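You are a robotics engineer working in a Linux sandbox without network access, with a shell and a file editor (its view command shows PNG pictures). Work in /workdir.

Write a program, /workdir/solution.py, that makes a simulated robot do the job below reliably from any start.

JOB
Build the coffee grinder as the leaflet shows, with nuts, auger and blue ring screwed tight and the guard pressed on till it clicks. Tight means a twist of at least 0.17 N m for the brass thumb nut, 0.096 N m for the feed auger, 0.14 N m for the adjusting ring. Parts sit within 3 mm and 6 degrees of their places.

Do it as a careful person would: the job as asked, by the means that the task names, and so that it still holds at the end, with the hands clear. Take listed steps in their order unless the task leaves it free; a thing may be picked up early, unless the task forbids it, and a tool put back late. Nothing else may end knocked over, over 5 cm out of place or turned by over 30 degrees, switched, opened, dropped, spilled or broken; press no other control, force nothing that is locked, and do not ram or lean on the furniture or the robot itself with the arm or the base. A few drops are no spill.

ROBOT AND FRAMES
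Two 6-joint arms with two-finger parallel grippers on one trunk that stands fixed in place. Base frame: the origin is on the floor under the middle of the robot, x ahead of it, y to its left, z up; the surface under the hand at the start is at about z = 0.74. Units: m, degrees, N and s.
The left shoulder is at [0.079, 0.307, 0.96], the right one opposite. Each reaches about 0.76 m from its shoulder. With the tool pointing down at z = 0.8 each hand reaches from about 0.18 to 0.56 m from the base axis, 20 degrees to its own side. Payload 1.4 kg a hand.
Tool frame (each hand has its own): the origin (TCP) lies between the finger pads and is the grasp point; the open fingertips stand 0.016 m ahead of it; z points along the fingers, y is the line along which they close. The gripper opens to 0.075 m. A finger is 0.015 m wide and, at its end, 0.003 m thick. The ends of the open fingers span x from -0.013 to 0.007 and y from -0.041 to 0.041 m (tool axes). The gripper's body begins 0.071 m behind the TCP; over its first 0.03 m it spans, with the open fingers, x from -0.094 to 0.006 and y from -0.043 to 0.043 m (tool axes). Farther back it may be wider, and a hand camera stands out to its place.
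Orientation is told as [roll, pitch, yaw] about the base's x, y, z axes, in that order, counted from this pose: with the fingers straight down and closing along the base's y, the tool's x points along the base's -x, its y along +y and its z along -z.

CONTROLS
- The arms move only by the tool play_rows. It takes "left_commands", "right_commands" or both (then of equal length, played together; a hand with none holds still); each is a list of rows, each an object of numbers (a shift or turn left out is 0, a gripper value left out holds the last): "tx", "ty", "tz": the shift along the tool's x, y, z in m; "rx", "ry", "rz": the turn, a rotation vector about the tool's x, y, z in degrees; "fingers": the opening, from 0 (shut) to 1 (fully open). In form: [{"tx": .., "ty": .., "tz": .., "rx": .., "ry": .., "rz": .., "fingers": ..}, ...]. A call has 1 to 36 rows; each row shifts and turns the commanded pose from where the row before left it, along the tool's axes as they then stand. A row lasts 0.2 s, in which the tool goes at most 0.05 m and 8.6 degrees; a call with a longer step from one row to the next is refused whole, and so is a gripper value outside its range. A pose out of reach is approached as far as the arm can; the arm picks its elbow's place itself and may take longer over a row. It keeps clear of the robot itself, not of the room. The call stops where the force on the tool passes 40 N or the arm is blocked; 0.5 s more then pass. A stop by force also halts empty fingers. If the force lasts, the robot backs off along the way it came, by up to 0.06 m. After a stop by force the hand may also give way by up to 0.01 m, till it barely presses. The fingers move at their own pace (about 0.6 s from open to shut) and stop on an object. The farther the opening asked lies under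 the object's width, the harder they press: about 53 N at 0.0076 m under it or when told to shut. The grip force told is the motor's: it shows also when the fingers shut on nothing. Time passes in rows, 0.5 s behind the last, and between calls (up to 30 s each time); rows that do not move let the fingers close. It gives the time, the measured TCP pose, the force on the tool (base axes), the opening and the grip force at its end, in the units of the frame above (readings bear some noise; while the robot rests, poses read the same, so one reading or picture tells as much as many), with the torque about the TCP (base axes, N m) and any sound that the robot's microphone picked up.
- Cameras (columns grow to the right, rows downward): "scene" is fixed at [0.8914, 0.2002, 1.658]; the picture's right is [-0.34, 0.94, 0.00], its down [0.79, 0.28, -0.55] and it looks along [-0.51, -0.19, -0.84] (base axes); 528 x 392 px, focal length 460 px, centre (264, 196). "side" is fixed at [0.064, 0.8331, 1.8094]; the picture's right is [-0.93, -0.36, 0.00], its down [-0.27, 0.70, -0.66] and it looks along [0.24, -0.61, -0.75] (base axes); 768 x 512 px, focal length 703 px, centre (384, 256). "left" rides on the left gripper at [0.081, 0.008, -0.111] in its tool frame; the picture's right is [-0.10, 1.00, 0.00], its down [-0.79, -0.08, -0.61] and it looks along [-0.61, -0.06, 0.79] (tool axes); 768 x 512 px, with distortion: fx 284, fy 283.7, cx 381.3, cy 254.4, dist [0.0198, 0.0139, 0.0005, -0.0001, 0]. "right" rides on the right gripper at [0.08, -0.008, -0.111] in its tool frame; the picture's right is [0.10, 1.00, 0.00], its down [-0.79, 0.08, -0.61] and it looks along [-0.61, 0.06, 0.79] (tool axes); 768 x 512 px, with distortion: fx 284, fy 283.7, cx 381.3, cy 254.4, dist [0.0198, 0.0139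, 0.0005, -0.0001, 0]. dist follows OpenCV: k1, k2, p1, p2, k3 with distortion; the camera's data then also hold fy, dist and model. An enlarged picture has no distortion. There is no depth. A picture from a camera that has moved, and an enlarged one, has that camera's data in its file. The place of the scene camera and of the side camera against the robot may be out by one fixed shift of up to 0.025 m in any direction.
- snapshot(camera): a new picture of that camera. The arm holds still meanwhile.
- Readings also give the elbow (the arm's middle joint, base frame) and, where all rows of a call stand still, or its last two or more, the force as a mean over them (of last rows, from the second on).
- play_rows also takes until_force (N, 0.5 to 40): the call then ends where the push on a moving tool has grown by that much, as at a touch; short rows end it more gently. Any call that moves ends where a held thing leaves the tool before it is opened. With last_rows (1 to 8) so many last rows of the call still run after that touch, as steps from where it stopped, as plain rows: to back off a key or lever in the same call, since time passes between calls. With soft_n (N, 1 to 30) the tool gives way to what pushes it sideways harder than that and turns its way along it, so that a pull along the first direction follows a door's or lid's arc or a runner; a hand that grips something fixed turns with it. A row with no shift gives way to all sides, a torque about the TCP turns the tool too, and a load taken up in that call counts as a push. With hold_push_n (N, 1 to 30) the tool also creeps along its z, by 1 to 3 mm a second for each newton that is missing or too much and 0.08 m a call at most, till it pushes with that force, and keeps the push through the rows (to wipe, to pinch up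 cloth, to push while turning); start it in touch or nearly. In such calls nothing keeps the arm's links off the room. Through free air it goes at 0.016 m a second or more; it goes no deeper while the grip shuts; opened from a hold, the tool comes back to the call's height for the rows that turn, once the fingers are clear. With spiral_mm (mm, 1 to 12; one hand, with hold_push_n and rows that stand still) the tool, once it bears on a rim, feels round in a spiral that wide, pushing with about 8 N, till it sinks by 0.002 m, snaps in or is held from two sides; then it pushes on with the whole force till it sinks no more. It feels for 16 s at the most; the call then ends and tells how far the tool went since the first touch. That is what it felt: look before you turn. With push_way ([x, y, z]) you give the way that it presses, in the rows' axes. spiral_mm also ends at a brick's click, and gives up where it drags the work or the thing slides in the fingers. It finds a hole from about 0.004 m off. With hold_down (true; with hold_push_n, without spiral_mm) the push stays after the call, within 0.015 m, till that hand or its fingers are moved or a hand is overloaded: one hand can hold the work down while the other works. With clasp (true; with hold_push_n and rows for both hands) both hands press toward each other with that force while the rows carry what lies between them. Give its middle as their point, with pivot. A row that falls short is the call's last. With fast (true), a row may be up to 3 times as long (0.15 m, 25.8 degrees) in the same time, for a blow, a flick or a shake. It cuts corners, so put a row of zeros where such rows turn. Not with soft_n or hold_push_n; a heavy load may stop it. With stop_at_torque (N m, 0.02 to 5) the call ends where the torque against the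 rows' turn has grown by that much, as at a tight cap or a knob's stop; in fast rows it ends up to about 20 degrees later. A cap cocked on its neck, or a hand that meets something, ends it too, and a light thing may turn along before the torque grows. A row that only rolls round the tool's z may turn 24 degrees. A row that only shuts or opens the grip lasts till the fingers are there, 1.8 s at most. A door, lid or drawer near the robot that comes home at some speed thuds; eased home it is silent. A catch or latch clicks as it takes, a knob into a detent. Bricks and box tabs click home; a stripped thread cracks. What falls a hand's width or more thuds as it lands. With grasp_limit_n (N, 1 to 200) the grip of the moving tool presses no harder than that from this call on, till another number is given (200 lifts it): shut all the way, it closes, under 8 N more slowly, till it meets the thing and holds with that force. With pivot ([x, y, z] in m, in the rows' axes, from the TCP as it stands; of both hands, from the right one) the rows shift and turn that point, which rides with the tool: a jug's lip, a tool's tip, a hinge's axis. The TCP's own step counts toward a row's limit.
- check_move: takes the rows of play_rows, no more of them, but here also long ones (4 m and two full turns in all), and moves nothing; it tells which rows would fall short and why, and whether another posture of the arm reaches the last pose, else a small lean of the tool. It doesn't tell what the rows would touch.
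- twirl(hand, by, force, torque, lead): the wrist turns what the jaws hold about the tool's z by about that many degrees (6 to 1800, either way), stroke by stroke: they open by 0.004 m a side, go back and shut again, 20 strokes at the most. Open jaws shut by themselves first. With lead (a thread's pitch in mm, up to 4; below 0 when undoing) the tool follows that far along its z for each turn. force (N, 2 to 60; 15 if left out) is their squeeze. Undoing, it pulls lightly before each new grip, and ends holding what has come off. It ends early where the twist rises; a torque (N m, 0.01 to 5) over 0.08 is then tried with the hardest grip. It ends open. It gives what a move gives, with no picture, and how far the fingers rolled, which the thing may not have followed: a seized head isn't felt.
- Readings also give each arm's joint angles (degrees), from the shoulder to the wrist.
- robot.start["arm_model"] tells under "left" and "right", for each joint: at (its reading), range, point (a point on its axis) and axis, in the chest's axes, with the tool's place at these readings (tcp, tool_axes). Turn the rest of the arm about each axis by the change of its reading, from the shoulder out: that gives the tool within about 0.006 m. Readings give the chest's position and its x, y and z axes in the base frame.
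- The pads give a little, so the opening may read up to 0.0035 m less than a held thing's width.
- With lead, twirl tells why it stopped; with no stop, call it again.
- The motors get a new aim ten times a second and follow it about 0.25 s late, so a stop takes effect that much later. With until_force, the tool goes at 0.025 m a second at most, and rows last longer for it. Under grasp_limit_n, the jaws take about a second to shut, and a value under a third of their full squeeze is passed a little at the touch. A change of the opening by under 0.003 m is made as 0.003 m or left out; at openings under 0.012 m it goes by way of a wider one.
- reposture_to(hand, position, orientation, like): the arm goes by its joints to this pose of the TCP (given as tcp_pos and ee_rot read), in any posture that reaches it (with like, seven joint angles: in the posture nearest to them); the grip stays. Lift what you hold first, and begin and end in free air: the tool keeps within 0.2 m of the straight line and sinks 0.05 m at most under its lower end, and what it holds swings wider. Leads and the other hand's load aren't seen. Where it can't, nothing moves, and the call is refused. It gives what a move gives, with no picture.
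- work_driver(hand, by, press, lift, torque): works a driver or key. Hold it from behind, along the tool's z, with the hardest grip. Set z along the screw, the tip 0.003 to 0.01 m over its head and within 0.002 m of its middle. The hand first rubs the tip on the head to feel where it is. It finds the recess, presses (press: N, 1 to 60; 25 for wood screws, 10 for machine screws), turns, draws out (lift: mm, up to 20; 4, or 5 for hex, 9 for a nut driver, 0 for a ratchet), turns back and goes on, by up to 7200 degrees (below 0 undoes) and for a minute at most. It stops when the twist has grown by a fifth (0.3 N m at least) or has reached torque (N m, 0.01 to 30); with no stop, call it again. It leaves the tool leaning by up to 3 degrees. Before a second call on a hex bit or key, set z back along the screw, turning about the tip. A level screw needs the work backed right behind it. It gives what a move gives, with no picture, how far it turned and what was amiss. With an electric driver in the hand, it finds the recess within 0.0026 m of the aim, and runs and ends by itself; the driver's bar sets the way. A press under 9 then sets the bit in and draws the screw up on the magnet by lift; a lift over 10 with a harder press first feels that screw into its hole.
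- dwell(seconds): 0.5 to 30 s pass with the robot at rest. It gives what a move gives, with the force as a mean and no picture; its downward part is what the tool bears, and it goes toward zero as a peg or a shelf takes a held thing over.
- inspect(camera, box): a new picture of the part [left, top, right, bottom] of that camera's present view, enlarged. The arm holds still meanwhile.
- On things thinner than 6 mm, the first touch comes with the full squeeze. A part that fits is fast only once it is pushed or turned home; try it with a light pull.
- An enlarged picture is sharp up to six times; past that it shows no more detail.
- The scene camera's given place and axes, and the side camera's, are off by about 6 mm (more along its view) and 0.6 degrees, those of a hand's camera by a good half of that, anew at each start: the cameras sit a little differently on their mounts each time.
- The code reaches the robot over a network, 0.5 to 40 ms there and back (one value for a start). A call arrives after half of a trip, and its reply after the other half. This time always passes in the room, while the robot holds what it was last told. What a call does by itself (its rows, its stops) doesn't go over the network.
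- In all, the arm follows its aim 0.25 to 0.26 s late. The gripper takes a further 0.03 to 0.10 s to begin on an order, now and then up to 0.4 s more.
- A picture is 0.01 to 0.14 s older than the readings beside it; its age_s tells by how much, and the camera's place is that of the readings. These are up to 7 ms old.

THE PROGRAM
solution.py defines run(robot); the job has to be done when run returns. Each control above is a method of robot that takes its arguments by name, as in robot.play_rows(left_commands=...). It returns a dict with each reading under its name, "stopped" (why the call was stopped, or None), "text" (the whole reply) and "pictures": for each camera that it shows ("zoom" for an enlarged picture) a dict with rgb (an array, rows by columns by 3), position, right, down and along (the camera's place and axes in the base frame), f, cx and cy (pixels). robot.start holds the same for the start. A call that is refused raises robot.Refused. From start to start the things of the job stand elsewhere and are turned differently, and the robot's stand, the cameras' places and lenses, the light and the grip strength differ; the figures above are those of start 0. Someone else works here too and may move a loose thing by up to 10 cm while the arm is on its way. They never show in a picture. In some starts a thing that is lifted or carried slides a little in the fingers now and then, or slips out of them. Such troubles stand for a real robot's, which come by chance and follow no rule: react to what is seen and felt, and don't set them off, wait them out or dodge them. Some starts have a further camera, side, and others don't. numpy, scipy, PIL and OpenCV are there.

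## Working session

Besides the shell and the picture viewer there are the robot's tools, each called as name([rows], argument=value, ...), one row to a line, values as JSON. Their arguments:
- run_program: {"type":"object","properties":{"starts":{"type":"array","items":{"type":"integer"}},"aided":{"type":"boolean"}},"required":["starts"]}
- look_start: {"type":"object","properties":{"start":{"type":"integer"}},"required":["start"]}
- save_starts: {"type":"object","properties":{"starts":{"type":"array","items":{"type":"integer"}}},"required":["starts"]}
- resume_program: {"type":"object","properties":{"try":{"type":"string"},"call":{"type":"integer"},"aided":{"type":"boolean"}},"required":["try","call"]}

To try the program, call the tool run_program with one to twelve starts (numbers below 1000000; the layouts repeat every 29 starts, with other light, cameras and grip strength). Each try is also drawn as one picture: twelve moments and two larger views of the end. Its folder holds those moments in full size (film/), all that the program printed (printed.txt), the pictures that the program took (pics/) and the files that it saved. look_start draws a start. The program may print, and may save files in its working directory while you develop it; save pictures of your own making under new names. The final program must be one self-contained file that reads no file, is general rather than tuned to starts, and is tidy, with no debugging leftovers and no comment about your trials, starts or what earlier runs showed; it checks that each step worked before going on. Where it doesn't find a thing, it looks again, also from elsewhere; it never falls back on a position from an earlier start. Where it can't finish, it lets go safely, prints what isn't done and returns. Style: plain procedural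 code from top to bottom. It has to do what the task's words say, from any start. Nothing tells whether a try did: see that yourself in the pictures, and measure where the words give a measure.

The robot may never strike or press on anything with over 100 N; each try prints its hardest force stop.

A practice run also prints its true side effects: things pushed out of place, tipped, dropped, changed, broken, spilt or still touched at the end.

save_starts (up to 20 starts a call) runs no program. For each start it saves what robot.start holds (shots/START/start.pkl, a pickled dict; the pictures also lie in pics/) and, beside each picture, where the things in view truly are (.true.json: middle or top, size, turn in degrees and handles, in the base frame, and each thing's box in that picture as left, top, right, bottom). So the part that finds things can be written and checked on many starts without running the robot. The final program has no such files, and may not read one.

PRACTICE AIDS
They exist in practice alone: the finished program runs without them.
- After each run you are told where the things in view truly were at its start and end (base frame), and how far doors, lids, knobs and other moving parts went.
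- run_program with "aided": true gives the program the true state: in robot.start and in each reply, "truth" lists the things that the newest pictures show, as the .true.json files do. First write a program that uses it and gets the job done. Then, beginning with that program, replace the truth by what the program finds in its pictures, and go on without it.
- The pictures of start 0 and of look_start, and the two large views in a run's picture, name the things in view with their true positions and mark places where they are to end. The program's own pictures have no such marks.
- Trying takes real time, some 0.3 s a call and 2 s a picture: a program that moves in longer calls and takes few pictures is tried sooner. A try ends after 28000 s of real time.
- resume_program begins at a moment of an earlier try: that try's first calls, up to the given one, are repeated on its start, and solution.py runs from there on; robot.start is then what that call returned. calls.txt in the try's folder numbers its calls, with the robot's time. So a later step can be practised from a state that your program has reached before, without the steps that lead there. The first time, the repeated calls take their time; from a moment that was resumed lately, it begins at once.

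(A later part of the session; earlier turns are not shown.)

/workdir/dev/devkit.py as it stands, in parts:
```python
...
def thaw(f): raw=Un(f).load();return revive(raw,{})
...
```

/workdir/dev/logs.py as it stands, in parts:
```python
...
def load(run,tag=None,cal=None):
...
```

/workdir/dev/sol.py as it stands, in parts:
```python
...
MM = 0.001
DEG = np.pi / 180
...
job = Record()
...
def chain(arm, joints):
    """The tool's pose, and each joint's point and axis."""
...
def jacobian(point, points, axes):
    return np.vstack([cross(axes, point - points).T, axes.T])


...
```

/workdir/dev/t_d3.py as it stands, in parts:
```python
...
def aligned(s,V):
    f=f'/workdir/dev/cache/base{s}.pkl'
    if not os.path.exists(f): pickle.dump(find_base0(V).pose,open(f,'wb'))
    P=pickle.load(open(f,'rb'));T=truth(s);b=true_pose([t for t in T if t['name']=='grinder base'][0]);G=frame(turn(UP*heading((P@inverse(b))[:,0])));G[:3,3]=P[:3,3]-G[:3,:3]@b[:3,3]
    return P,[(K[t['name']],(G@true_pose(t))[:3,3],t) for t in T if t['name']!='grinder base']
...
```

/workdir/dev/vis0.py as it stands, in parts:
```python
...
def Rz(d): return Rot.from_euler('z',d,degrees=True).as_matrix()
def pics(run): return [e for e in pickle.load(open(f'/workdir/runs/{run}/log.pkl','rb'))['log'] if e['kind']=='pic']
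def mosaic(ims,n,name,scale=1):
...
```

run_program(starts=[26,28])

```text
start 26: the program ran to its end; ended at 142 s after 88 calls; force stops 0; side effects: none; picture: runs/012_start26/film.png
truly, at the start (base frame, m): grinder base middle [0.443, -0.005, 0.779], turned -165.0 degrees; drive gear middle [0.331, 0.163, 0.757], turned 61.0 degrees; grinding chamber middle [0.535, 0.259, 0.772], turned -5.0 degrees; felt washer middle [0.423, 0.194, 0.757], turned -93.0 degrees; paddle wheel middle [0.417, 0.274, 0.759], turned -93.0 degrees; cone burr middle [0.291, 0.411, 0.755], turned -12.0 degrees; short spring middle [0.333, -0.221, 0.755], turned 48.0 degrees; short spring middle [0.355, -0.315, 0.755], turned -104.0 degrees; short spring middle [0.372, -0.388, 0.755], turned -62.0 degrees; burr carrier middle [0.536, -0.2, 0.759], turned -90.0 degrees; ring burr middle [0.483, 0.376, 0.76], turned 83.0 degrees; hopper gasket middle [0.416, -0.29, 0.753], turned -90.0 degrees; brass thumb nut middle [0.331, -0.175, 0.755], turned -90.0 degrees; brass thumb nut middle [0.528, -0.39, 0.755], turned -149.0 degrees; feed auger middle [0.384, 0.4, 0.759], turned -139.0 degrees; adjusting ring middle [0.402, -0.173, 0.756], turned -117.0 degrees
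truly, at the end (base frame, m): grinder base middle [0.443, -0.005, 0.779], turned -165.0 degrees; drive gear middle [0.443, -0.005, 0.767], turned 53.0 degrees; grinding chamber middle [0.533, 0.263, 0.772], turned -5.0 degrees; felt washer middle [0.423, 0.194, 0.757], turned -93.0 degrees; paddle wheel middle [0.417, 0.274, 0.759], turned -93.0 degrees; cone burr middle [0.291, 0.411, 0.755], turned -12.0 degrees; short spring middle [0.333, -0.221, 0.755], turned 48.0 degrees; short spring middle [0.355, -0.315, 0.755], turned -104.0 degrees; short spring middle [0.372, -0.388, 0.755], turned -62.0 degrees; burr carrier middle [0.536, -0.2, 0.759], turned -90.0 degrees; ring burr middle [0.483, 0.376, 0.76], turned 83.0 degrees; hopper gasket middle [0.416, -0.29, 0.753], turned -90.0 degrees; brass thumb nut middle [0.331, -0.175, 0.755], turned -90.0 degrees; brass thumb nut middle [0.528, -0.39, 0.755], turned -149.0 degrees; feed auger middle [0.384, 0.4, 0.759], turned -139.0 degrees; adjusting ring middle [0.402, -0.173, 0.756], turned -117.0 degrees
 -3.6 -3.5] to 4.7 [ 2.7 -2.1  3.2] [-0.24 -0.17 -1.54]
69 t118 r153   sink 6.8 went [-0.6  0.5 -2.6] F [-0.3  0.4  2.1] T [-0.05  0.    0.  ] open 19.2 grip 16
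70 t119 r154   sink 3.0 went [  1.5  -1.1 -13.2] F [-0.3 -0.1  1.1] T [ 0.   -0.06 -0.01] open 19.2 grip 17
77 t125 r161  seated drive gear 0.65 [np.float64(0.71), np.float64(0.68)] [ 0.2 -0.1 -0.9] tilt 0.5 spin 156.1
77 t125 r162 CHECKPOINT drive gear
81 t131 r168 study grinding chamber 0.65 moved [ 1.1  0.5 -0.2] at [528.2 253.5 772.2] tilt 1
81 t131 r169 plan grinding chamber l c2.8 [l10 r0 y90]->[l9 r0 y-35] stop 0 w60 g[ 4. -0. 30.]
84 t138 r175   settle 0 moves from [ 0.1 -1.1  0.2] to 0.7 [ 0.1 -1.1  0.2] [-0.05 -0.01 -0.03]
85 t139 r176   settle 0 moves from [ 0.1 -0.7  0.2] to 0.4 [ 0.1 -0.7  0.2] [-0.04  0.1   0.02]
86 t141 r177   shut F [1.9 1.1 2.9] T [-0.01  0.17  0.02] open 59.1 grip 32
88 t142 r180   !! stopped in row 1 (left hand): the held thing left the tool; the commanded pose is now the measured one left joints allow a turn about the tool's z of: [210.0, -30.0] stopped in row 1 (left hand): the held thing left the tool; the commanded pose is now the measured one
Traceback (most recent call last):
  File "solution.py", line 1685, in run
    item,way,seat=simple(kind);lower_on(way.arm,way,seat);checkpoint(kind.name)
                  ~~~~~~^^^^^^
  File "solution.py", line 1678, in simple
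    study(item);way=plan(item,seat_of(kind,number),kind.entry);take(item,way);seat=bring(item,way,number)
                                                                                   ~~~~~^^^^^^^^^^^^^^^^^
  File "solution.py", line 1535, in bring
    travel(arm, shifted(way.place @ way.grasp @ inverse(item.grasp), UP * (kind.entry + 9 * MM)), pace=1.5)
    ~~~~~~^^^^^^^^^^^^^^^^^^^^^^^^^^^^^^^^^^^^^^^^^^^^^^^^^^^^^^^^^^^^^^^^^^^^^^^^^^^^^^^^^^^^^^^^^^^^^^^^^
  File "solution.py", line 1163, in travel
    follow(arm, [*path, end], opening, learn=True, pace=pace)
    ~~~~~~^^^^^^^^^^^^^^^^^^^^^^^^^^^^^^^^^^^^^^^^^^^^^^^^^^^
  File "solution.py", line 308, in follow
    send(arm, aims, opening, pace)
    ~~~~^^^^^^^^^^^^^^^^^^^^^^^^^^
  File "solution.py", line 1633, in g
    out=f(*a,**k);after(out,b,*a,**k);return out
  File "solution.py", line 280, in send
    raise Failed("the %s arm stopped: %s" % (arm.name, reply["stopped"] or "out of reach"))
<run_path>.Failed: the left arm stopped: stopped in row 1 (left hand): the held thing left the tool; the commanded pose is now the measured one

start 28: the program ran to its end; ended at 175 s after 117 calls; force stops 0; side effects: none; picture: runs/012_start28/film.png
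truly, at the start (base frame, m): grinder base middle [0.494, 0.11, 0.779], turned -99.0 degrees; drive gear middle [0.351, 0.269, 0.757], turned -30.0 degrees; grinding chamber middle [0.521, 0.34, 0.772], turned -90.0 degrees; felt washer middle [0.431, 0.28, 0.757], turned -90.0 degrees; paddle wheel middle [0.421, 0.36, 0.759], turned -90.0 degrees; cone burr middle [0.341, 0.39, 0.764], turned -90.0 degrees; short spring middle [0.475, -0.322, 0.747], turned -139.0 degrees; short spring middle [0.355, -0.135, 0.755], turned 15.0 degrees; short spring middle [0.371, -0.308, 0.755], turned 73.0 degrees; burr carrier middle [0.521, -0.062, 0.759], turned -168.0 degrees; ring burr middle [0.493, 0.474, 0.76], turned 13.0 degrees; hopper gasket middle [0.416, -0.19, 0.753], turned -90.0 degrees; brass thumb nut middle [0.298, -0.033, 0.751], turned 61.0 degrees; brass thumb nut middle [0.563, -0.303, 0.755], turned -81.0 degrees; feed auger middle [0.304, 0.533, 0.749], turned -171.0 degrees; adjusting ring middle [0.416, -0.049, 0.756], turned 26.0 degrees
truly, at the end (base frame, m): grinder base middle [0.494, 0.11, 0.779], turned -99.0 degrees; drive gear middle [0.494, 0.11, 0.767], turned -50.0 degrees; grinding chamber middle [0.49, 0.111, 0.793], turned -99.0 degrees; felt washer middle [0.431, 0.28, 0.757], turned -90.0 degrees; paddle wheel middle [0.421, 0.36, 0.759], turned -90.0 degrees; cone burr middle [0.341, 0.39, 0.764], turned -90.0 degrees; short spring middle [0.475, -0.322, 0.747], turned -139.0 degrees; short spring middle [0.355, -0.135, 0.755], turned 15.0 degrees; short spring middle [0.371, -0.308, 0.755], turned 73.0 degrees; burr carrier middle [0.521, -0.062, 0.759], turned -168.0 degrees; ring burr middle [0.493, 0.474, 0.76], turned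 13.0 degrees; hopper gasket middle [0.416, -0.19, 0.753], turned -90.0 degrees; brass thumb nut middle [0.298, -0.033, 0.751], turned 61.0 degrees; brass thumb nut middle [0.563, -0.303, 0.755], turned -81.0 degrees; feed auger middle [0.304, 0.533, 0.749], turned -171.0 degrees; adjusting ring middle [0.416, -0.049, 0.756], turned 26.0 degrees
CKPOINT survey
48 t92 r121 study drive gear 0.59 moved [ 2.3 -0.1 -0.2] at [348.  270.7 757.4] tilt 0
48 t92 r122 plan drive gear l c2.6 [l9 r0 y0]->[l9 r0 y0] stop 0 w20 g[ 3.  0. 28.]
52 t98 r126   settle 1 moves from [ 1.1  1.1 -0.2] to 0.9 [ 1.   0.8 -0.2] [-0.04 -0.07 -0.14]
56 t103 r129   settle 3 moves from [0.9 0.4 0.9] to 1.1 [0.8 0.3 0.9] [-0.08 -0.11  0.03]
57 t104 r132   shut F [ 1.7 -1.3  1.3] T [-0.02  0.01  0.03] open 18.1 grip 16
62 t110 r142  held 0.45 views [np.float64(0.82), np.float64(0.67)] grasp change [-1.2 -0.   0.8] [ 1.37 -0.09 -0.56] base [ 0.2  1.1 -1.3] tilt 0.2 spin 0.1
69 t122 r155   settle 7 moves from [ 1.8  0.7 -3.3] to 1.1 [ 0.1 -0.  -1. ] [-0.85 -0.41  0.94]
70 t124 r156   sink 11.0 went [ -1.8   0.8 -11.8] F [-0.9  0.4 -0.5] T [-0.01  0.02  0.02] open 18.0 grip 17
77 t129 r165  seated drive gear 0.36 [np.float64(0.7), np.float64(0.35)] [ 0.1  1.2 -2.3] tilt 1.7 spin 74.4
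77 t129 r165 CHECKPOINT drive gear
81 t135 r171 study grinding chamber 0.65 moved [1.2 0.4 0. ] at [521.6 343.2 771.6] tilt 1
81 t135 r171 plan grinding chamber l c1.1 [l9 r0 y-5]->[l9 r0 y14] stop 0 w60 g[ 4. -0. 30.]
84 t140 r176   settle 0 moves from [ 1.  -0.2  0.9] to 0.7 [ 1.  -0.2  0.9] [ 0.04 -0.28  0.01]
85 t141 r177   settle 0 moves from [-0.2 -0.3  0.3] to 0.4 [-0.2 -0.3  0.3] [0.01 0.08 0.01]
86 t142 r179   shut F [-2.6 -0.7  2. ] T [-0.03  0.   -0.04] open 59.2 grip 33
90 t146 r186  held 0.52 views [np.float64(0.73), np.float64(0.33)] grasp change [ 0.9 -0.2 -1. ] [ 0.54 -0.16  0.33] base [-1.4  0.7 -0.7] tilt 0.2 spin 0.0
97 t156 r194   settle 7 moves from [ 6.9  0.6 -5. ] to 1.6 [-0.3  0.1  1.3] [-0.63  0.09 -0.07]
98 t157 r196   sink 8.7 went [-0.1  0.1 -1.1] F [ 0.4 -0.3  3.4] T [-0.18  0.09 -0.04] open 59.2 grip 34
99 t158 r197   sink 3.0 went [-0.3  0.1 -1. ] F [-2.3  2.5  3.2] T [-0.36  0.1  -0.01] open 59.2 grip 32
100 t159 r198   sink -6.0 went [ 1.1 -0.8  2.5] F [ 1.  -0.4 -1. ] T [-0.01  0.   -0.05] open 59.2 grip 32
102 t159 r201  held 0.54 views [np.float64(0.73), np.float64(0.33)] grasp change [-0.5  0.2  0.4] [-0.53 -0.23 -0.59] base [ 1.3 -0.4  0.7] tilt 0.1 spin -0.1
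109 t169 r209   settle 7 moves from [-1.8 -0.8  1.8] to 0.9 [-0.3 -0.1 -0.5] [-0.73 -0.5  -0.16]
110 t170 r211   sink 10.5 went [ -4.2   1.8 -12.2] F [-2.8  0.7 -0.8] T [0.01 0.03 0.03] open 59.2 grip 33
117 t175 r218  seated grinding chamber 0.53 [np.float64(0.57), np.float64(0.31)] [ 0.2 -0.5  1. ] tilt 0.3 spin -0.3
117 t175 r219 CHECKPOINT grinding chamber
```

```bash
cd /workdir; head -20 runs/012_start26/printed.txt | cut -c1-900; head -4 runs/012_start28/printed.txt | cut -c1-900; ls runs/012_start2*/ov/*.jpg
cat > dev/ov.py <<'EOF'
import sys,glob,cv2,numpy as np
sys.path.insert(0,'/workdir/dev')
from vis0 import mosaic
# ov.py cols scale pattern...
F=[f for p in sys.argv[3:] for f in sorted(glob.glob('/workdir/runs/'+p))]
ims=[cv2.imread(f)[...,::-1].copy() for f in F]
for i,f in zip(ims,F): cv2.putText(i,f.split('runs/')[1].replace('ov/',''),(5,28),0,0.9,(255,255,0),2)
mosaic(ims,int(sys.argv[1]),'v',float(sys.argv[2]))
EOF
python3 dev/ov.py 1 0.75 '012_start28/ov/*held*.jpg' '012_start28/ov/*seat*chamber.jpg'
```

```text
44 t56 r104 right [-0.43 -0.41 -0.72  4.81  1.36  1.71] [-0.08 -0.33 -0.  ] lag [0.16 0.81 0.76 0.34 0.33 0.27 0.28 0.88 0.54 0.41 0.4  0.49]
44 t56 r104 left [-0.53 -0.86  0.02  1.54 -4.47  1.11] [ 0.38 -0.26  0.  ] lag [0.27 0.76 0.64 0.29 0.49 0.41 0.3  0.91 0.39 0.42 0.45 0.47]
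44 t56 r104 grinder base [431 -12 778] t0 r0.00; grinding chamber [527 252 772] t0 r0.67; finger guard [ 443 -380  760] t0 r0.73; burr carrier [ 510 -208  758] t0 r0.64; adjusting ring [ 387 -179  756] t0 r0.68; hopper gasket [ 398 -296  752] t0 r0.75; paddle wheel [408 264 759] t0 r0.65; drive gear [321 154 757] t0 r0.59; ring burr [476 366 759] t0 r0.47; brass thumb nut [ 508 -398  754] t7 r0.58; brass thumb nut [ 315 -179  755] t5 r0.48; cone burr [285 402 756] t21 r0.68; felt washer [413 184 758] t0 r0.71; feed auger [380 389 759] t3 r0.49; short spring [ 337 -320  755] t8 r0.60; short spring [ 317 -225  756] t2 r0.58; short spring [ 353 -393  754] t1 r0.52;
44 t56 r104 CHECKPOINT survey
48 t91 r123 study drive gear 0.62 moved [ 1.6 -0.9 -1. ] at [323.1 154.  756.8] tilt 0
48 t91 r123 plan drive gear l c2.7 [l9 r0 y-1]->[l9 r0 y0] stop 0 w20 g[ 3. -0. 28.]
51 t96 r127   settle 0 moves from [ 1.2 -0.7  0.2] to 0.9 [ 1.2 -0.7  0.2] [-0.28 -0.29 -0.01]
55 t100 r132   settle 3 moves from [ 1.2 -0.1  1. ] to 0.3 [-0.2  0.3 -0.2] [-0.24 -0.39  0.03]
56 t102 r133   shut F [-0.4  0.3 -0.2] T [0.01 0.   0.  ] open 19.2 grip 16
61 t108 r143  held 0.51 views [np.float64(0.83), np.float64(0.81)] grasp change [-0.1  0.3  0.3] [-0.34 -0.18  0.14] base [-0.5  2.2 -0.7] tilt 0.1 spin 0.4
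68 t117 r152   settle 7 moves from [ 2.4 -3.6 -3.5] to 4.7 [ 2.7 -2.1  3.2] [-0.24 -0.17 -1.54]
69 t118 r153   sink 6.8 went [-0.6  0.5 -2.6] F [-0.3  0.4  2.1] T [-0.05  0.    0.  ] open 19.2 grip 16
70 t119 r154   sink 3.0 went [  1.5  -1.1 -13.2] F [-0.3 -0.1  1.1] T [ 0.   -0.06 -0.01] open 19.2 grip 17
77 t125 r161  seated drive gear 0.65 [np.float64(0.71), np.float64(0.68)] [ 0.2 -0.1 -0.9] tilt 0.5 spin 156.1
77 t125 r162 CHECKPOINT drive gear
81 t131 r168 study grinding chamber 0.65 moved [ 1.1  0.5 -0.2] at [528.2 253.5 772.2] tilt 1
81 t131 r169 plan grinding chamber l c2.8 [l10 r0 y90]->[l9 r0 y-35] stop 0 w60 g[ 4. -0. 30.]
84 t138 r175   settle 0 moves from [ 0.1 -1.1  0.2] to 0.7 [ 0.1 -1.1  0.2] [-0.05 -0.01 -0.03]
85 t139 r176   settle 0 moves from [ 0.1 -0.7  0.2] to 0.4 [ 0.1 -0.7  0.2] [-0.04  0.1   0.02]
86 t141 r177   shut F [1.9 1.1 2.9] T [-0.01  0.17  0.02] open 59.1 grip 32
44 t58 r102 right [ 0.19 -0.03 -0.8   0.76 -1.01  0.98] [-0.1  -0.81  0.  ] lag [0.21 0.69 0.86 0.36 0.49 0.36 0.22 0.94 0.37 0.39 0.42 0.35]
44 t58 r102 left [-0.78 -0.45 -0.65  1.56 -1.42 -2.03] [ 0.09 -0.14  0.  ] lag [0.28 0.82 0.69 0.26 0.43 0.42 0.26 0.88 0.32 0.51 0.42 0.42]
44 t58 r102 grinder base [490 112 778] t0 r0.00; grinding chamber [520 342 771] t0 r0.60; finger guard [ 513 -215  760] t0 r0.67; burr carrier [515 -48 758] t0 r0.59; adjusting ring [412 -45 756] t0 r0.70; hopper gasket [ 413 -185  752] t0 r0.71; paddle wheel [415 361 759] t0 r0.64; drive gear [345 270 757] t0 r0.65; ring burr [487 477 756] t0 r0.43; brass thumb nut [ 560 -297  753] t4 r0.68; brass thumb nut [295 -30 752] t50 r0.56; cone burr [335 391 765] t0 r0.57; felt washer [425 282 757] t0 r0.65; feed auger [297 534 750] t80 r0.40; short spring [ 472 -316  747] t1 r0.57; short spring [ 353 -132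  756] t3 r0.51; short spring [ 369 -303  754] t2 r0.51;
44 t58 r102 CHECKPOINT survey
runs/012_start26/ov/048_study_rivegear.jpg
runs/012_start26/ov/061_held_rivegear.jpg
runs/012_start26/ov/077_seat_rivegear.jpg
runs/012_start26/ov/081_study_gchamber.jpg
runs/012_start28/ov/048_study_rivegear.jpg
runs/012_start28/ov/062_held_rivegear.jpg
runs/012_start28/ov/077_seat_rivegear.jpg
runs/012_start28/ov/081_study_gchamber.jpg
runs/012_start28/ov/090_held_gchamber.jpg
runs/012_start28/ov/102_held_gchamber.jpg
runs/012_start28/ov/117_seat_gchamber.jpg
```

View /workdir/pics/v.png

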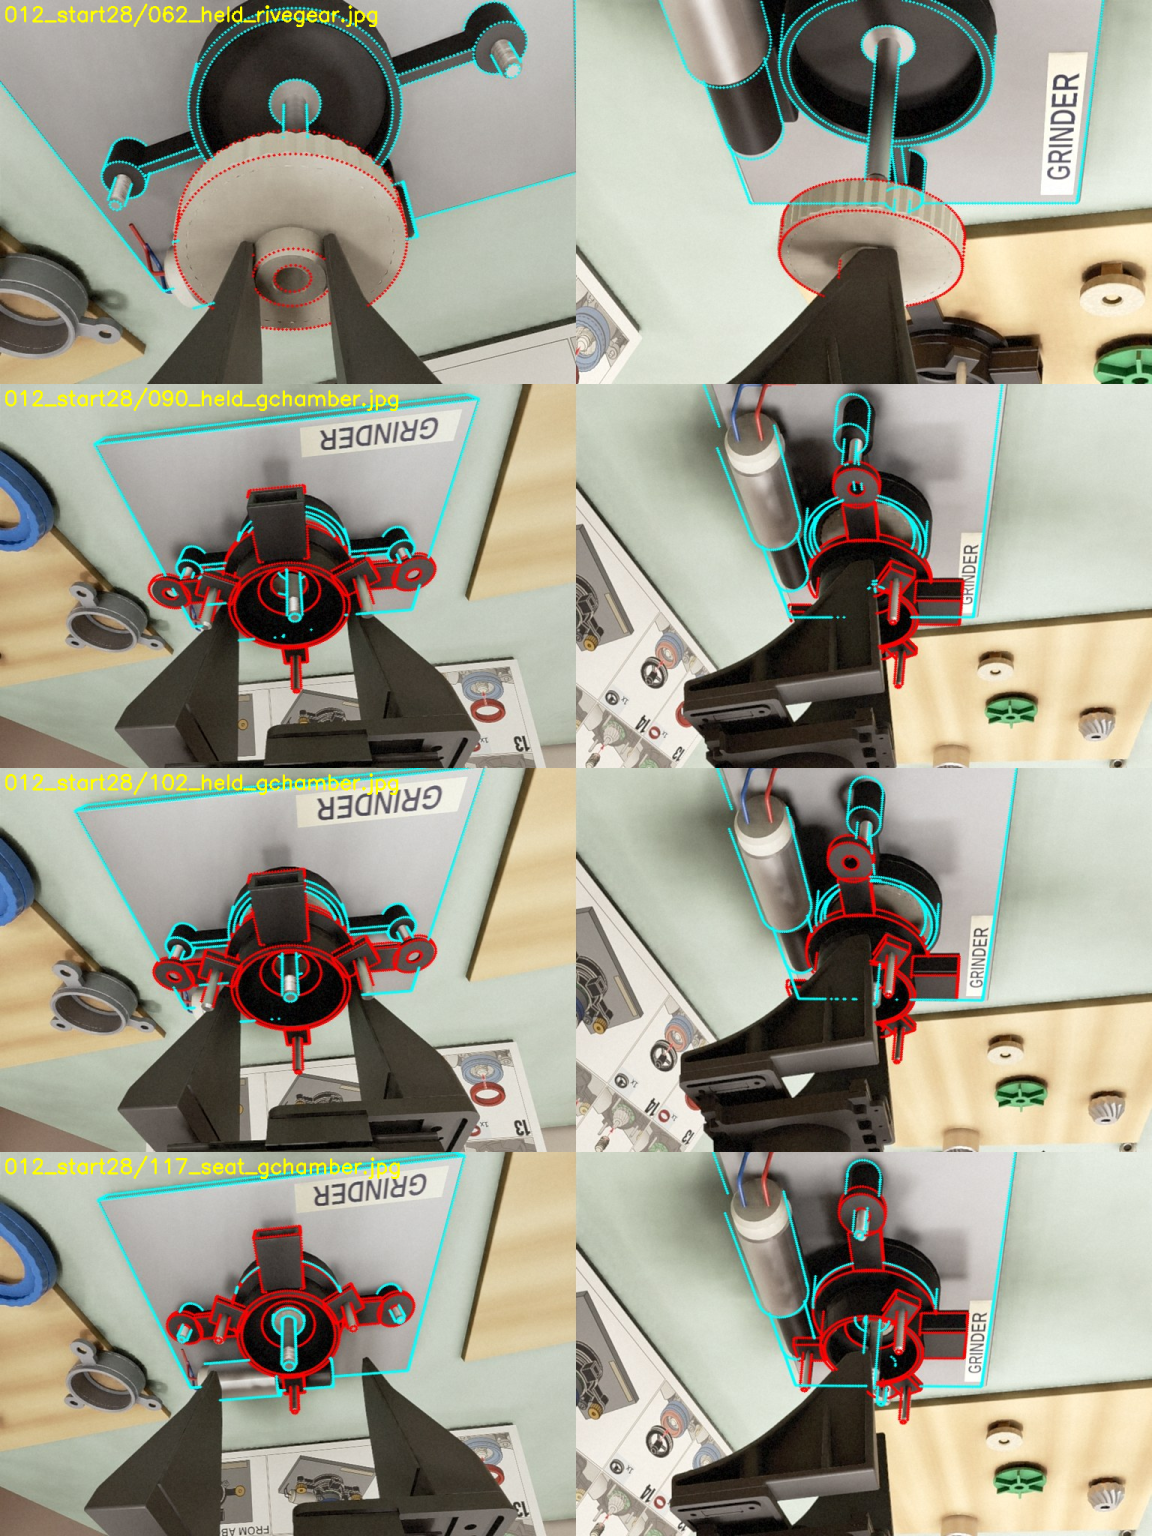

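```bash
cd /workdir; cat > dev/mv.py <<'EOF'
import pickle,sys,numpy as np
np.set_printoptions(precision=2,suppress=True,linewidth=190,formatter={'float':'{:5.2f}'.format})
M=pickle.load(open(f'/workdir/runs/{sys.argv[1]}/moves.pkl','rb'));a,b=map(int,sys.argv[2:4])
for c,n,(aim0,j0),aim,j,F,T,o,h in M:
    if a<=c<=b: print(c,n[0],'lead',np.degrees(aim-j0),'went',np.degrees(j-j0),'lag',np.degrees(aim-j),np.round(F,1))
EOF
python3 dev/mv.py 012_start26 49 72; echo; python3 dev/mv.py 012_start28 57 111
```

```text
49 l lead [ 6.61 16.06 -10.56 -1.06 14.26 43.16] went [ 6.47 15.41 -9.96 -0.96 13.91 42.88] lag [ 0.13  0.65 -0.61 -0.10  0.36  0.28] [-0.80  0.10  0.50]
51 l lead [ 0.00  3.55  1.09 -3.47 -0.00  0.00] went [ 0.08  2.81  0.65 -2.83 -0.13  0.10] lag [-0.08  0.74  0.44 -0.63  0.12 -0.10] [-0.80 -0.70  1.20]
52 l lead [ 0.00  2.03  0.94 -2.50  0.00 -0.00] went [ 0.10  1.55  0.36 -1.83  0.00  0.06] lag [-0.10  0.48  0.58 -0.67 -0.00 -0.06] [-0.20 -0.30  0.30]
53 l lead [ 0.00 -0.00  0.00  0.01  0.00 -1.00] went [-0.26 -0.08  0.02  0.16 -0.10 -0.73] lag [ 0.26  0.08 -0.02 -0.14  0.10 -0.26] [ 0.10 -1.00  0.10]
54 l lead [-0.49 -0.00  0.00 -0.74 -0.00  1.06] went [-0.13  0.02  0.09 -0.26  0.08  0.87] lag [-0.36 -0.02 -0.09 -0.49 -0.08  0.19] [-0.40 -0.30  0.00]
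55 l lead [ 0.00 -0.01 -1.13  0.89  0.00 -0.89] went [ 0.00  0.05 -0.57  0.54 -0.09 -0.39] lag [-0.00 -0.06 -0.56  0.34  0.09 -0.50] [-1.00  0.40  0.60]
56 l lead [-0.00 -0.06 -0.56  0.34  0.09 -0.50] went [ 0.04 -0.03 -0.35  0.22  0.06 -0.27] lag [-0.04 -0.03 -0.21  0.12  0.03 -0.23] [-0.40  0.30 -0.20]
57 l lead [ 0.00 -5.09 -2.58  6.67 -0.00  0.00] went [ 0.06 -4.33 -1.98  6.15  0.06 -0.03] lag [-0.06 -0.76 -0.60  0.52 -0.06  0.03] [-0.10 -0.40 -1.60]
58 l lead [11.13 36.20 -73.61 37.58 -0.00  1.28] went [10.94 35.49 -73.00 37.18 -0.12  1.06] lag [ 0.19  0.71 -0.61  0.40  0.11  0.22] [-3.70  2.80 -0.40]
59 r lead [38.16 -11.73  4.31 -28.27 -36.86 -17.80] went [37.66 -11.34  3.66 -27.44 -36.52 -17.70] lag [ 0.50 -0.39  0.65 -0.83 -0.34 -0.10] [ 1.60  0.20  1.40]
62 l lead [ 0.00  1.97 -2.07  0.02 -0.00  1.79] went [-0.04  1.04 -0.90 -0.36 -0.12  1.39] lag [ 0.04  0.93 -1.17  0.38  0.12  0.40] [ 1.10 -0.10  0.00]
63 l lead [ 0.00 -0.01  0.00  0.02  0.00  0.63] went [ 0.04  0.03 -0.03  0.06  0.10  0.06] lag [-0.04 -0.04  0.03 -0.04 -0.10  0.57] [ 0.40 -0.50 -0.60]
64 l lead [ 0.00 -0.01  0.00  0.02  0.00 -0.87] went [-0.04 -0.05  0.63 -0.16 -0.09 -0.46] lag [ 0.04  0.04 -0.63  0.19  0.09 -0.41] [ 0.80  0.20 -1.00]
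65 l lead [ 0.00 -0.01 -1.23  0.01 -0.00  0.79] went [-0.01 -0.01 -0.22  0.01  0.09  0.39] lag [ 0.01  0.01 -1.01 -0.00 -0.09  0.40] [-0.80  1.90 -0.90]
66 l lead [ 0.00 -0.01 -1.07  0.01 -0.00  0.00] went [-0.03  0.01 -0.05 -0.16 -0.04 -0.02] lag [ 0.03 -0.02 -1.02  0.18  0.04  0.02] [ 0.00  0.50 -0.90]
67 l lead [ 0.00 -1.25  0.00  0.01 -0.00  0.00] went [ 0.08 -0.19  0.04  0.15 -0.06 -0.01] lag [-0.08 -1.06 -0.04 -0.13  0.06  0.01] [ 2.90 -3.00  0.30]
68 l lead [ 0.00 -0.01  0.00  0.02 -0.00  0.66] went [-0.01  0.03  0.35  0.04  0.07  0.25] lag [ 0.01 -0.04 -0.35 -0.02 -0.07  0.40] [ 1.10 -0.40  0.70]
69 l lead [ 0.00  1.69  0.00  0.04 -0.00  0.00] went [ 0.02  0.31  0.09 -0.11 -0.00 -0.05] lag [-0.02  1.38 -0.09  0.15  0.00  0.05] [-0.30  0.40  2.10]
70 l lead [ 0.01  2.37  0.62 -0.06  0.03 -0.01] went [-0.03  1.51  0.15 -1.36  0.05  0.05] lag [ 0.04  0.86  0.46  1.30 -0.03 -0.05] [-0.30 -0.10  1.10]
71 l lead [ 0.00  2.22  8.76 -10.97 -0.00  0.00] went [ 0.19  1.66  7.81 -10.26  0.11  0.09] lag [-0.19  0.56  0.94 -0.71 -0.11 -0.09] [ 0.90  1.10  2.10]
72 l lead [ 0.00 -0.00  0.00  0.02 -0.00  0.00] went [-0.02 -0.04 -0.09  0.10  0.00 -0.01] lag [ 0.02  0.04  0.09 -0.08 -0.00  0.01] [ 0.00  0.20  0.90]

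57 l lead [-0.22 -0.00 -0.03  0.02 -0.04 -0.66] went [-0.16  0.02 -0.01 -0.02 -0.04 -0.33] lag [-0.07 -0.03 -0.02  0.04 -0.00 -0.33] [ 1.70 -1.30  1.30]
58 l lead [ 0.00 -5.42 -2.73  7.12 -0.00  0.00] went [ 0.13 -4.82 -1.58  6.31 -0.00  0.02] lag [-0.13 -0.60 -1.15  0.81  0.00 -0.02] [-0.10  0.40 -1.10]
59 l lead [17.78 32.70 -66.27 33.87 -1.20 -1.84] went [17.58 31.91 -65.30 32.97 -0.95 -1.30] lag [ 0.20  0.79 -0.98  0.90 -0.25 -0.54] [-1.40 -0.30 -0.50]
60 r lead [53.04 14.39 -19.82 -30.58 -29.81 -7.72] went [52.63 13.71 -19.16 -29.86 -29.52 -7.57] lag [ 0.40  0.69 -0.66 -0.72 -0.29 -0.15] [-1.50 -1.20 -0.90]
63 l lead [ 0.00  1.56 -1.41  0.02  3.06  9.86] went [ 0.01  0.91 -1.07 -0.09  2.60  9.51] lag [-0.01  0.65 -0.34  0.11  0.46  0.35] [-1.60  1.40 -0.70]
64 l lead [ 1.17 -0.01  0.00  0.02 -2.91 -21.24] went [ 0.92 -0.00 -0.05  0.16 -2.59 -20.91] lag [ 0.25 -0.00  0.05 -0.14 -0.31 -0.33] [-2.20  1.10  0.10]
65 l lead [ 0.00 -0.01  0.00  0.02  4.11 16.44] went [-0.08  0.02 -0.03  0.07  3.72 16.17] lag [ 0.08 -0.03  0.03 -0.05  0.39  0.27] [-3.10  1.80 -1.30]
66 l lead [ 0.00 -0.01  0.00  0.02 -5.25 -21.61] went [-0.01  0.03 -0.18  0.03 -4.74 -20.97] lag [ 0.01 -0.04  0.18 -0.01 -0.51 -0.63] [-0.30  0.40 -0.80]
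67 l lead [ 0.00 -0.01  0.00  0.02  4.28 17.73] went [-0.01  0.12 -0.21  0.17  3.67 17.19] lag [ 0.01 -0.13  0.21 -0.15  0.61  0.54] [ 0.20  0.00  0.20]
68 l lead [ 0.00 -0.00  0.87  0.03  0.00 -1.94] went [ 0.03 -0.00  0.22  0.01 -0.10 -1.46] lag [-0.03 -0.00  0.65  0.02  0.10 -0.47] [ 1.40 -1.10  0.40]
69 l lead [ 0.00 -0.01  0.00  0.96 -0.00 -0.00] went [-0.02  0.01 -0.02  0.39  0.01  0.08] lag [ 0.02 -0.02  0.02  0.58 -0.01 -0.08] [ 1.30 -0.30 -1.00]
70 l lead [ 0.00  2.14  0.00  0.04  0.00 -0.00] went [-0.12  1.53 -0.10 -0.33  0.09 -0.01] lag [ 0.12  0.61  0.10  0.37 -0.09  0.01] [-0.90  0.40 -0.50]
71 l lead [-0.62  2.32 10.59 -13.93 -1.23  0.00] went [-0.30  1.87  9.42 -13.07 -0.61  0.09] lag [-0.32  0.46  1.16 -0.85 -0.62 -0.09] [ 1.20 -0.50  5.30]
72 l lead [ 0.00 -0.00  0.00  0.02  0.00 -0.00] went [ 0.02 -0.01 -0.03  0.10 -0.01 -0.09] lag [-0.02  0.00  0.03 -0.08  0.02  0.09] [-0.60  1.10 -0.80]
73 l lead [-0.02  0.00  0.03 -0.08  0.02  0.09] went [ 0.02  0.00 -0.00 -0.00  0.04  0.01] lag [-0.04  0.00  0.04 -0.08 -0.02  0.07] [-0.50  1.00 -0.60]
74 l lead [ 0.00 -4.69 -6.43 10.19  0.00 -0.00] went [ 0.02 -3.35 -6.17 10.01 -0.04 -0.05] lag [-0.02 -1.34 -0.25  0.18  0.04  0.05] [-0.40 -0.40 -0.10]
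75 l lead [-0.02 -1.34 -0.25  0.18  0.04  0.05] went [ 0.03 -0.12 -0.21  0.37  0.04  0.02] lag [-0.04 -1.22 -0.04 -0.19 -0.00  0.04] [-0.70  0.70 -1.00]
78 l lead [-34.96 -20.64 23.08 -8.87 -15.86 -42.64] went [-34.62 -19.52 22.15 -8.18 -15.32 -42.12] lag [-0.34 -1.12  0.93 -0.69 -0.53 -0.51] [ 2.30 -0.10  0.60]
80 l lead [10.70 -1.24  0.99 -0.78 28.62 87.13] went [10.40 -0.12  0.70 -0.57 28.21 86.94] lag [ 0.31 -1.12  0.29 -0.21  0.40  0.19] [ 1.50 -0.20 -0.40]
82 l lead [-5.49 21.13 -16.67  1.23 -15.45 -48.93] went [-5.21 20.02 -15.75  0.91 -15.03 -48.63] lag [-0.28  1.11 -0.92  0.32 -0.42 -0.31] [-0.50  0.40  0.00]
84 l lead [ 0.00  2.83  1.43 -3.42  0.00  0.74] went [ 0.11  2.16  0.99 -2.94  0.06  0.33] lag [-0.11  0.68  0.44 -0.48 -0.06  0.40] [-1.20  0.40 -0.70]
85 l lead [ 0.00  1.39  0.99 -1.79  0.00  0.00] went [ 0.07  0.58  0.71 -1.66  0.04 -0.06] lag [-0.07  0.81  0.28 -0.14 -0.04  0.06] [-0.10 -0.30  0.60]
86 l lead [-0.07  0.81  0.28 -0.14 -0.04  0.06] went [-0.06  0.11  0.01 -0.01 -0.06 -0.04] lag [-0.01  0.70  0.27 -0.13  0.02  0.09] [-2.60 -0.70  2.00]
87 l lead [ 0.00 -3.35 -2.95  5.20  0.00  0.00] went [ 0.14 -1.73 -2.63  4.92  0.03  0.02] lag [-0.14 -1.62 -0.33  0.28 -0.03 -0.02] [ 1.00  0.00 -0.60]
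88 l lead [28.57  0.05 -4.35  4.07  3.54 19.33] went [28.56 -0.66 -3.69  4.07  3.35 19.17] lag [ 0.02  0.71 -0.65 -0.00  0.19  0.16] [-0.50  0.50 -0.20]
91 l lead [ 0.00  2.48 -2.64  0.02  1.41  0.62] went [ 0.11  2.09 -2.38  0.23  1.22  0.36] lag [-0.11  0.39 -0.26 -0.21  0.19  0.26] [-2.00  1.20 -0.10]
92 l lead [ 0.00 -0.00  0.00  0.02 -0.00 -0.90] went [ 0.03  0.02 -0.17  0.27 -0.08 -0.34] lag [-0.03 -0.03  0.17 -0.25  0.08 -0.56] [-1.90  1.90 -1.70]
93 l lead [-1.00 -0.00  0.00  0.02 -1.39  0.00] went [-0.52  0.05 -0.12  0.14 -0.77  0.09] lag [-0.48 -0.05  0.12 -0.12 -0.61 -0.09] [ 0.00  0.50 -1.00]
94 l lead [ 0.00 -0.00  0.00  0.02  0.78 -0.00] went [ 0.09  0.01  0.11 -0.20  0.42 -0.04] lag [-0.09 -0.01 -0.11  0.22  0.37  0.04] [ 0.80 -0.30 -1.00]
95 l lead [ 0.00 -0.00  0.00  0.02 -0.00  0.72] went [ 0.06  0.07 -0.07 -0.01 -0.07  0.37] lag [-0.06 -0.07  0.07  0.03  0.07  0.35] [-0.30 -0.50 -0.60]
96 l lead [ 0.00 -0.00  0.00  0.02  0.00 -0.90] went [ 0.00 -0.03  0.05 -0.03  0.03 -0.29] lag [-0.00  0.02 -0.05  0.05 -0.02 -0.61] [ 1.00  0.30 -0.30]
97 l lead [ 0.00 -0.00  0.00  0.02  0.00 -0.74] went [ 0.00  0.01  0.00 -0.01  0.00  0.00] lag [-0.00 -0.01 -0.00  0.03 -0.00 -0.74] [ 0.70  0.20 -0.50]
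98 l lead [ 0.00  1.81  0.00  0.04 -0.00 -0.00] went [ 0.09  0.55 -0.79  0.64 -0.00  0.04] lag [-0.09  1.26  0.79 -0.60  0.00 -0.04] [ 0.40 -0.30  3.40]
99 l lead [ 0.00  2.22  0.60 -0.06  0.03  0.02] went [ 0.02  0.23 -0.20  0.17 -0.08  0.02] lag [-0.02  1.99  0.80 -0.23  0.11 -0.00] [-2.30  2.50  3.20]
100 l lead [ 0.00 -1.67  0.00  0.01  0.00 -0.00] went [-0.10 -0.20 -0.37  0.23 -0.10 -0.01] lag [ 0.10 -1.47  0.37 -0.22  0.10  0.01] [ 1.00 -0.40 -1.00]
103 l lead [ 0.00 -1.31  0.85  0.02 -1.09 -1.25] went [-0.01  0.01  0.17 -0.01 -0.38 -0.59] lag [ 0.01 -1.32  0.68  0.03 -0.71 -0.66] [ 0.70 -0.80 -0.90]
104 l lead [ 0.00 -1.29  0.00  0.01 -0.82 -0.85] went [-0.02 -0.01  0.07 -0.01 -0.12 -0.05] lag [ 0.02 -1.28 -0.07  0.02 -0.70 -0.80] [-0.80  0.30 -1.30]
105 l lead [ 0.00 -1.28  0.00  0.01  0.00 -0.00] went [ 0.00 -0.03 -0.33  0.10  0.09 -0.01] lag [-0.00 -1.26  0.33 -0.09 -0.09  0.01] [ 0.60 -0.40 -1.10]
106 l lead [ 0.00 -1.28  0.89  0.02 -0.00 -0.00] went [-0.02 -0.05  0.85 -0.16  0.01  0.05] lag [ 0.02 -1.24  0.03  0.18 -0.01 -0.05] [ 0.20  0.30 -1.30]
107 l lead [ 0.00 -1.42  0.00  0.01 -0.00 -0.00] went [-0.04  0.06 -0.56  0.56 -0.02 -0.06] lag [ 0.04 -1.48  0.56 -0.55  0.02  0.06] [-0.60  0.00 -1.40]
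108 l lead [ 0.00 -0.01 -0.97  0.01 -0.00 -0.00] went [ 0.09  0.00 -1.16  0.21  0.04  0.03] lag [-0.09 -0.01  0.19 -0.20 -0.04 -0.03] [-0.30  1.90 -1.20]
109 l lead [ 0.00 -0.00  0.94  0.03 -0.00 -0.00] went [-0.04  0.05  0.52  0.08  0.02 -0.01] lag [ 0.04 -0.06  0.42 -0.05 -0.02  0.01] [-1.60  0.40 -0.60]
110 l lead [ 0.00  2.02  0.00  0.04 -0.00 -0.00] went [ 0.03  1.72 -0.36  0.26 -0.04  0.00] lag [-0.03  0.31  0.36 -0.22  0.04 -0.01] [-2.80  0.70 -0.80]
111 l lead [-0.68 -2.75  6.05 -6.54 -1.13 -0.76] went [-0.41 -1.54  4.49 -4.90 -0.68 -0.06] lag [-0.28 -1.21  1.56 -1.64 -0.45 -0.69] [ 1.30 -1.40  1.70]
```

```bash
cd /workdir; cat > dev/rd.py <<'EOF'
"""Access to a run's checkpoints and snaps with the present code."""
import sys; sys.path.insert(0,'/workdir/dev')
exec(open('/workdir/dev/sol.py').read()+open('/workdir/dev/devkit.py').read().split('RECENT=[]')[0])
from vis0 import mosaic
import vis0
truth=lambda s: vis0.truth(s%29)
def ck(run,call): vars(job).update(vars(thaw(open(f'/workdir/runs/{run}/ck{call}.pkl','rb'))))
def picture(run,call):
    return cv2.imread(glob.glob(f'/workdir/runs/{run}/pics/%03d_*.png'%(call+1))[0])[...,::-1].copy()
def load_snap(pattern):
    f=sorted(glob.glob('/workdir/runs/'+pattern+'*.pkl'))[0];S=thaw(open(f,'rb'));run=f.split('/')[3]
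    for v in S.views: v.rgb=picture(run,v.call)
    job.things,job.arms,job.boards,job.base=S.things,S.arms,S.boards,S.base
    return S
EOF
cat > dev/t_e.py <<'EOF'
from rd import *
for run in ('012_start26','012_start28'):
  ck(run,44);M=pickle.load(open(f'/workdir/runs/{run}/moves.pkl','rb'))
  for a in job.arms:
    A=[];b=[];K=[];B=[]
    for c,n,(aim0,j0),aim,j,F,T,o,h in M:
        if n!=a.name or c in (69,70,71,74,75,98,99,111): continue
        P,p,x=chain(a,j);Ji=np.linalg.inv(jacobian(np.array([.3,a.side*.3,.96]),p,x))
        for k in range(6):
            w=np.sign(aim-j0)[k]
            if abs(j-j0)[k]>1.5*DEG: A.append(np.r_[Ji[k]*np.r_[[MM]*3,[.1*DEG]*3]/DEG,np.eye(6)[k]*w,np.eye(6)[k]*(k in(1,2,3))]);b.append((aim-j)[k]/DEG);K.append(k)
    A=np.array(A);b=np.array(b);K=np.array(K)
    for cols in (np.r_[6:18],np.r_[0:18]):
        x=np.linalg.solve(A[:,cols].T@A[:,cols]+0.03*np.eye(len(cols))*(cols<6)+1e-6*np.eye(len(cols)),A[:,cols].T@b);r=b-A[:,cols]@x
        print(run,a.name,x,'rms',np.array([r[K==k].std() for k in range(6)]))
  print([(c,round(j[2]/DEG)) for c,n,_,aim,j,*_ in M if c in (55,62,68,85,103)])
EOF
cd dev; python3 t_e.py
```

```text
012_start26 right [ 0.2427  0.8097  0.6993  0.3952  0.3447  0.337   0.      0.034  -0.1437  0.0615  0.      0.    ] rms [0.0928 0.2929 0.4247 0.4338 0.1036 0.1572]
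012_start26 right [ 0.5824  0.7974 -0.0903 -0.1759 -0.6289 -0.4266  0.2387  0.79    0.6453  0.3624  0.37    0.3755  0.     -0.0573  0.0031  0.0774  0.      0.    ] rms [0.0759 0.2835 0.3881 0.3952 0.0991 0.1573]
012_start26 left [ 0.2594  0.8233  0.5314  0.427   0.4649  0.4245  0.     -0.0447 -0.1947  0.042   0.      0.    ] rms [0.17   0.3228 0.4653 0.3525 0.1027 0.275 ]
012_start26 left [ 1.7147 -0.1966  1.4125 -0.1176  0.3853  0.4186  0.287   0.8283  0.4404  0.3795  0.4746  0.4583  0.     -0.3646  0.6727 -0.5214  0.      0.    ] rms [0.139  0.3053 0.3917 0.3125 0.0946 0.2241]
[(55, 125), (62, 48), (68, 49), (85, 70)]
012_start28 right [ 0.2088  0.8101  0.6231  0.3741  0.4308  0.3342  0.      0.1054 -0.2969  0.0414  0.      0.    ] rms [0.1578 0.1929 0.1653 0.2681 0.1253 0.1932]
012_start28 right [ 0.3932  0.2609 -0.1269  0.2912  0.4915 -0.0623  0.2143  0.802   0.5986  0.3615  0.4218  0.3462  0.     -0.0283 -0.1505 -0.0188  0.      0.    ] rms [0.1462 0.1984 0.1721 0.2519 0.1194 0.1777]
012_start28 left [ 0.2698  0.8537  0.5915  0.3593  0.4357  0.4057  0.     -0.1289 -0.1573  0.1004  0.      0.    ] rms [0.1399 0.3595 0.4187 0.2876 0.1284 0.2016]
012_start28 left [ 0.1239  0.2025  1.7364 -0.2339  0.9384  0.1141  0.277   0.8809  0.6174  0.3683  0.4403  0.4082  0.     -0.1089  0.2251 -0.361   0.      0.    ] rms [0.1355 0.3489 0.3891 0.2696 0.131  0.1978]
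[(55, 129), (68, 60), (85, 72), (103, 62)]
```

```bash
cd /workdir; python3 dev/mv.py 012_start26 84 90; python3 - <<'EOF'
import pickle
for m in pickle.load(open('/workdir/runs/012_start26/moves.pkl','rb'))[-4:]: print(m[0],m[5],m[6],m[7])
EOF
tail -5 runs/012_start26/calls.txt; ls runs/012_start26/film runs/012_start26/pics | tail -32 | tr '\n' ' '; python3 dev/ov.py 2 0.6 '012_start26/pics/084*.png' '012_start26/film/*1[12]*.png'
```

```text
84 l lead [ 0.33  1.89  2.34 -3.50 -0.00 -0.00] went [-0.01  1.06  2.12 -3.31 -0.04 -0.16] lag [ 0.34  0.83  0.22 -0.20  0.04  0.16] [-0.80  0.40  0.60]
85 l lead [ 0.35  1.55  0.78 -1.47 -0.00 -0.00] went [ 0.06  0.60  0.79 -1.50  0.00  0.02] lag [ 0.29  0.95 -0.00  0.03 -0.00 -0.02] [-0.20  0.60  0.90]
86 l lead [ 0.29  0.95 -0.00  0.03 -0.00 -0.02] went [ 0.02  0.03  0.19 -0.32 -0.00 -0.00] lag [ 0.27  0.92 -0.19  0.35  0.00 -0.02] [ 1.90  1.10  2.90]
87 l lead [ 0.00 -3.21 -2.90  5.06 -0.00 -0.00] went [-0.13 -1.78 -2.51  4.89 -0.02 -0.09] lag [ 0.13 -1.43 -0.38  0.17  0.02  0.08] [-2.40  0.00  0.20]
84 [-0.8  0.4  0.6] [ 0.    0.01 -0.02] 0.069
85 [-0.2  0.6  0.9] [ 0.01  0.01 -0.03] 0.069
86 [1.9 1.1 2.9] [-0.01  0.17  0.02] 0.0591
87 [-2.4  0.   0.2] [0.02 0.01 0.02] 0.054
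84 138.3 s play_rows
85 139.4 s play_rows
86 140.8 s play_rows
87 142.0 s play_rows
88 142.5 s play_rows
040_left.json 040_left.png 042_left.json 042_left.png 044_left.json 044_left.png 047_left.json 047_left.png 049_left.json 049_left.png 051_left.json 051_left.png 056_zoom.json 056_zoom.png 058_zoom.json 058_zoom.png 061_zoom.json 061_zoom.png 073_zoom.json 073_zoom.png 074_zoom.json 074_zoom.png 091_zoom.json 091_zoom.png 092_zoom.json 092_zoom.png 095_zoom.json 095_zoom.png 097_zoom.json 097_zoom.png 100_zoom.json 100_zoom.png 
```

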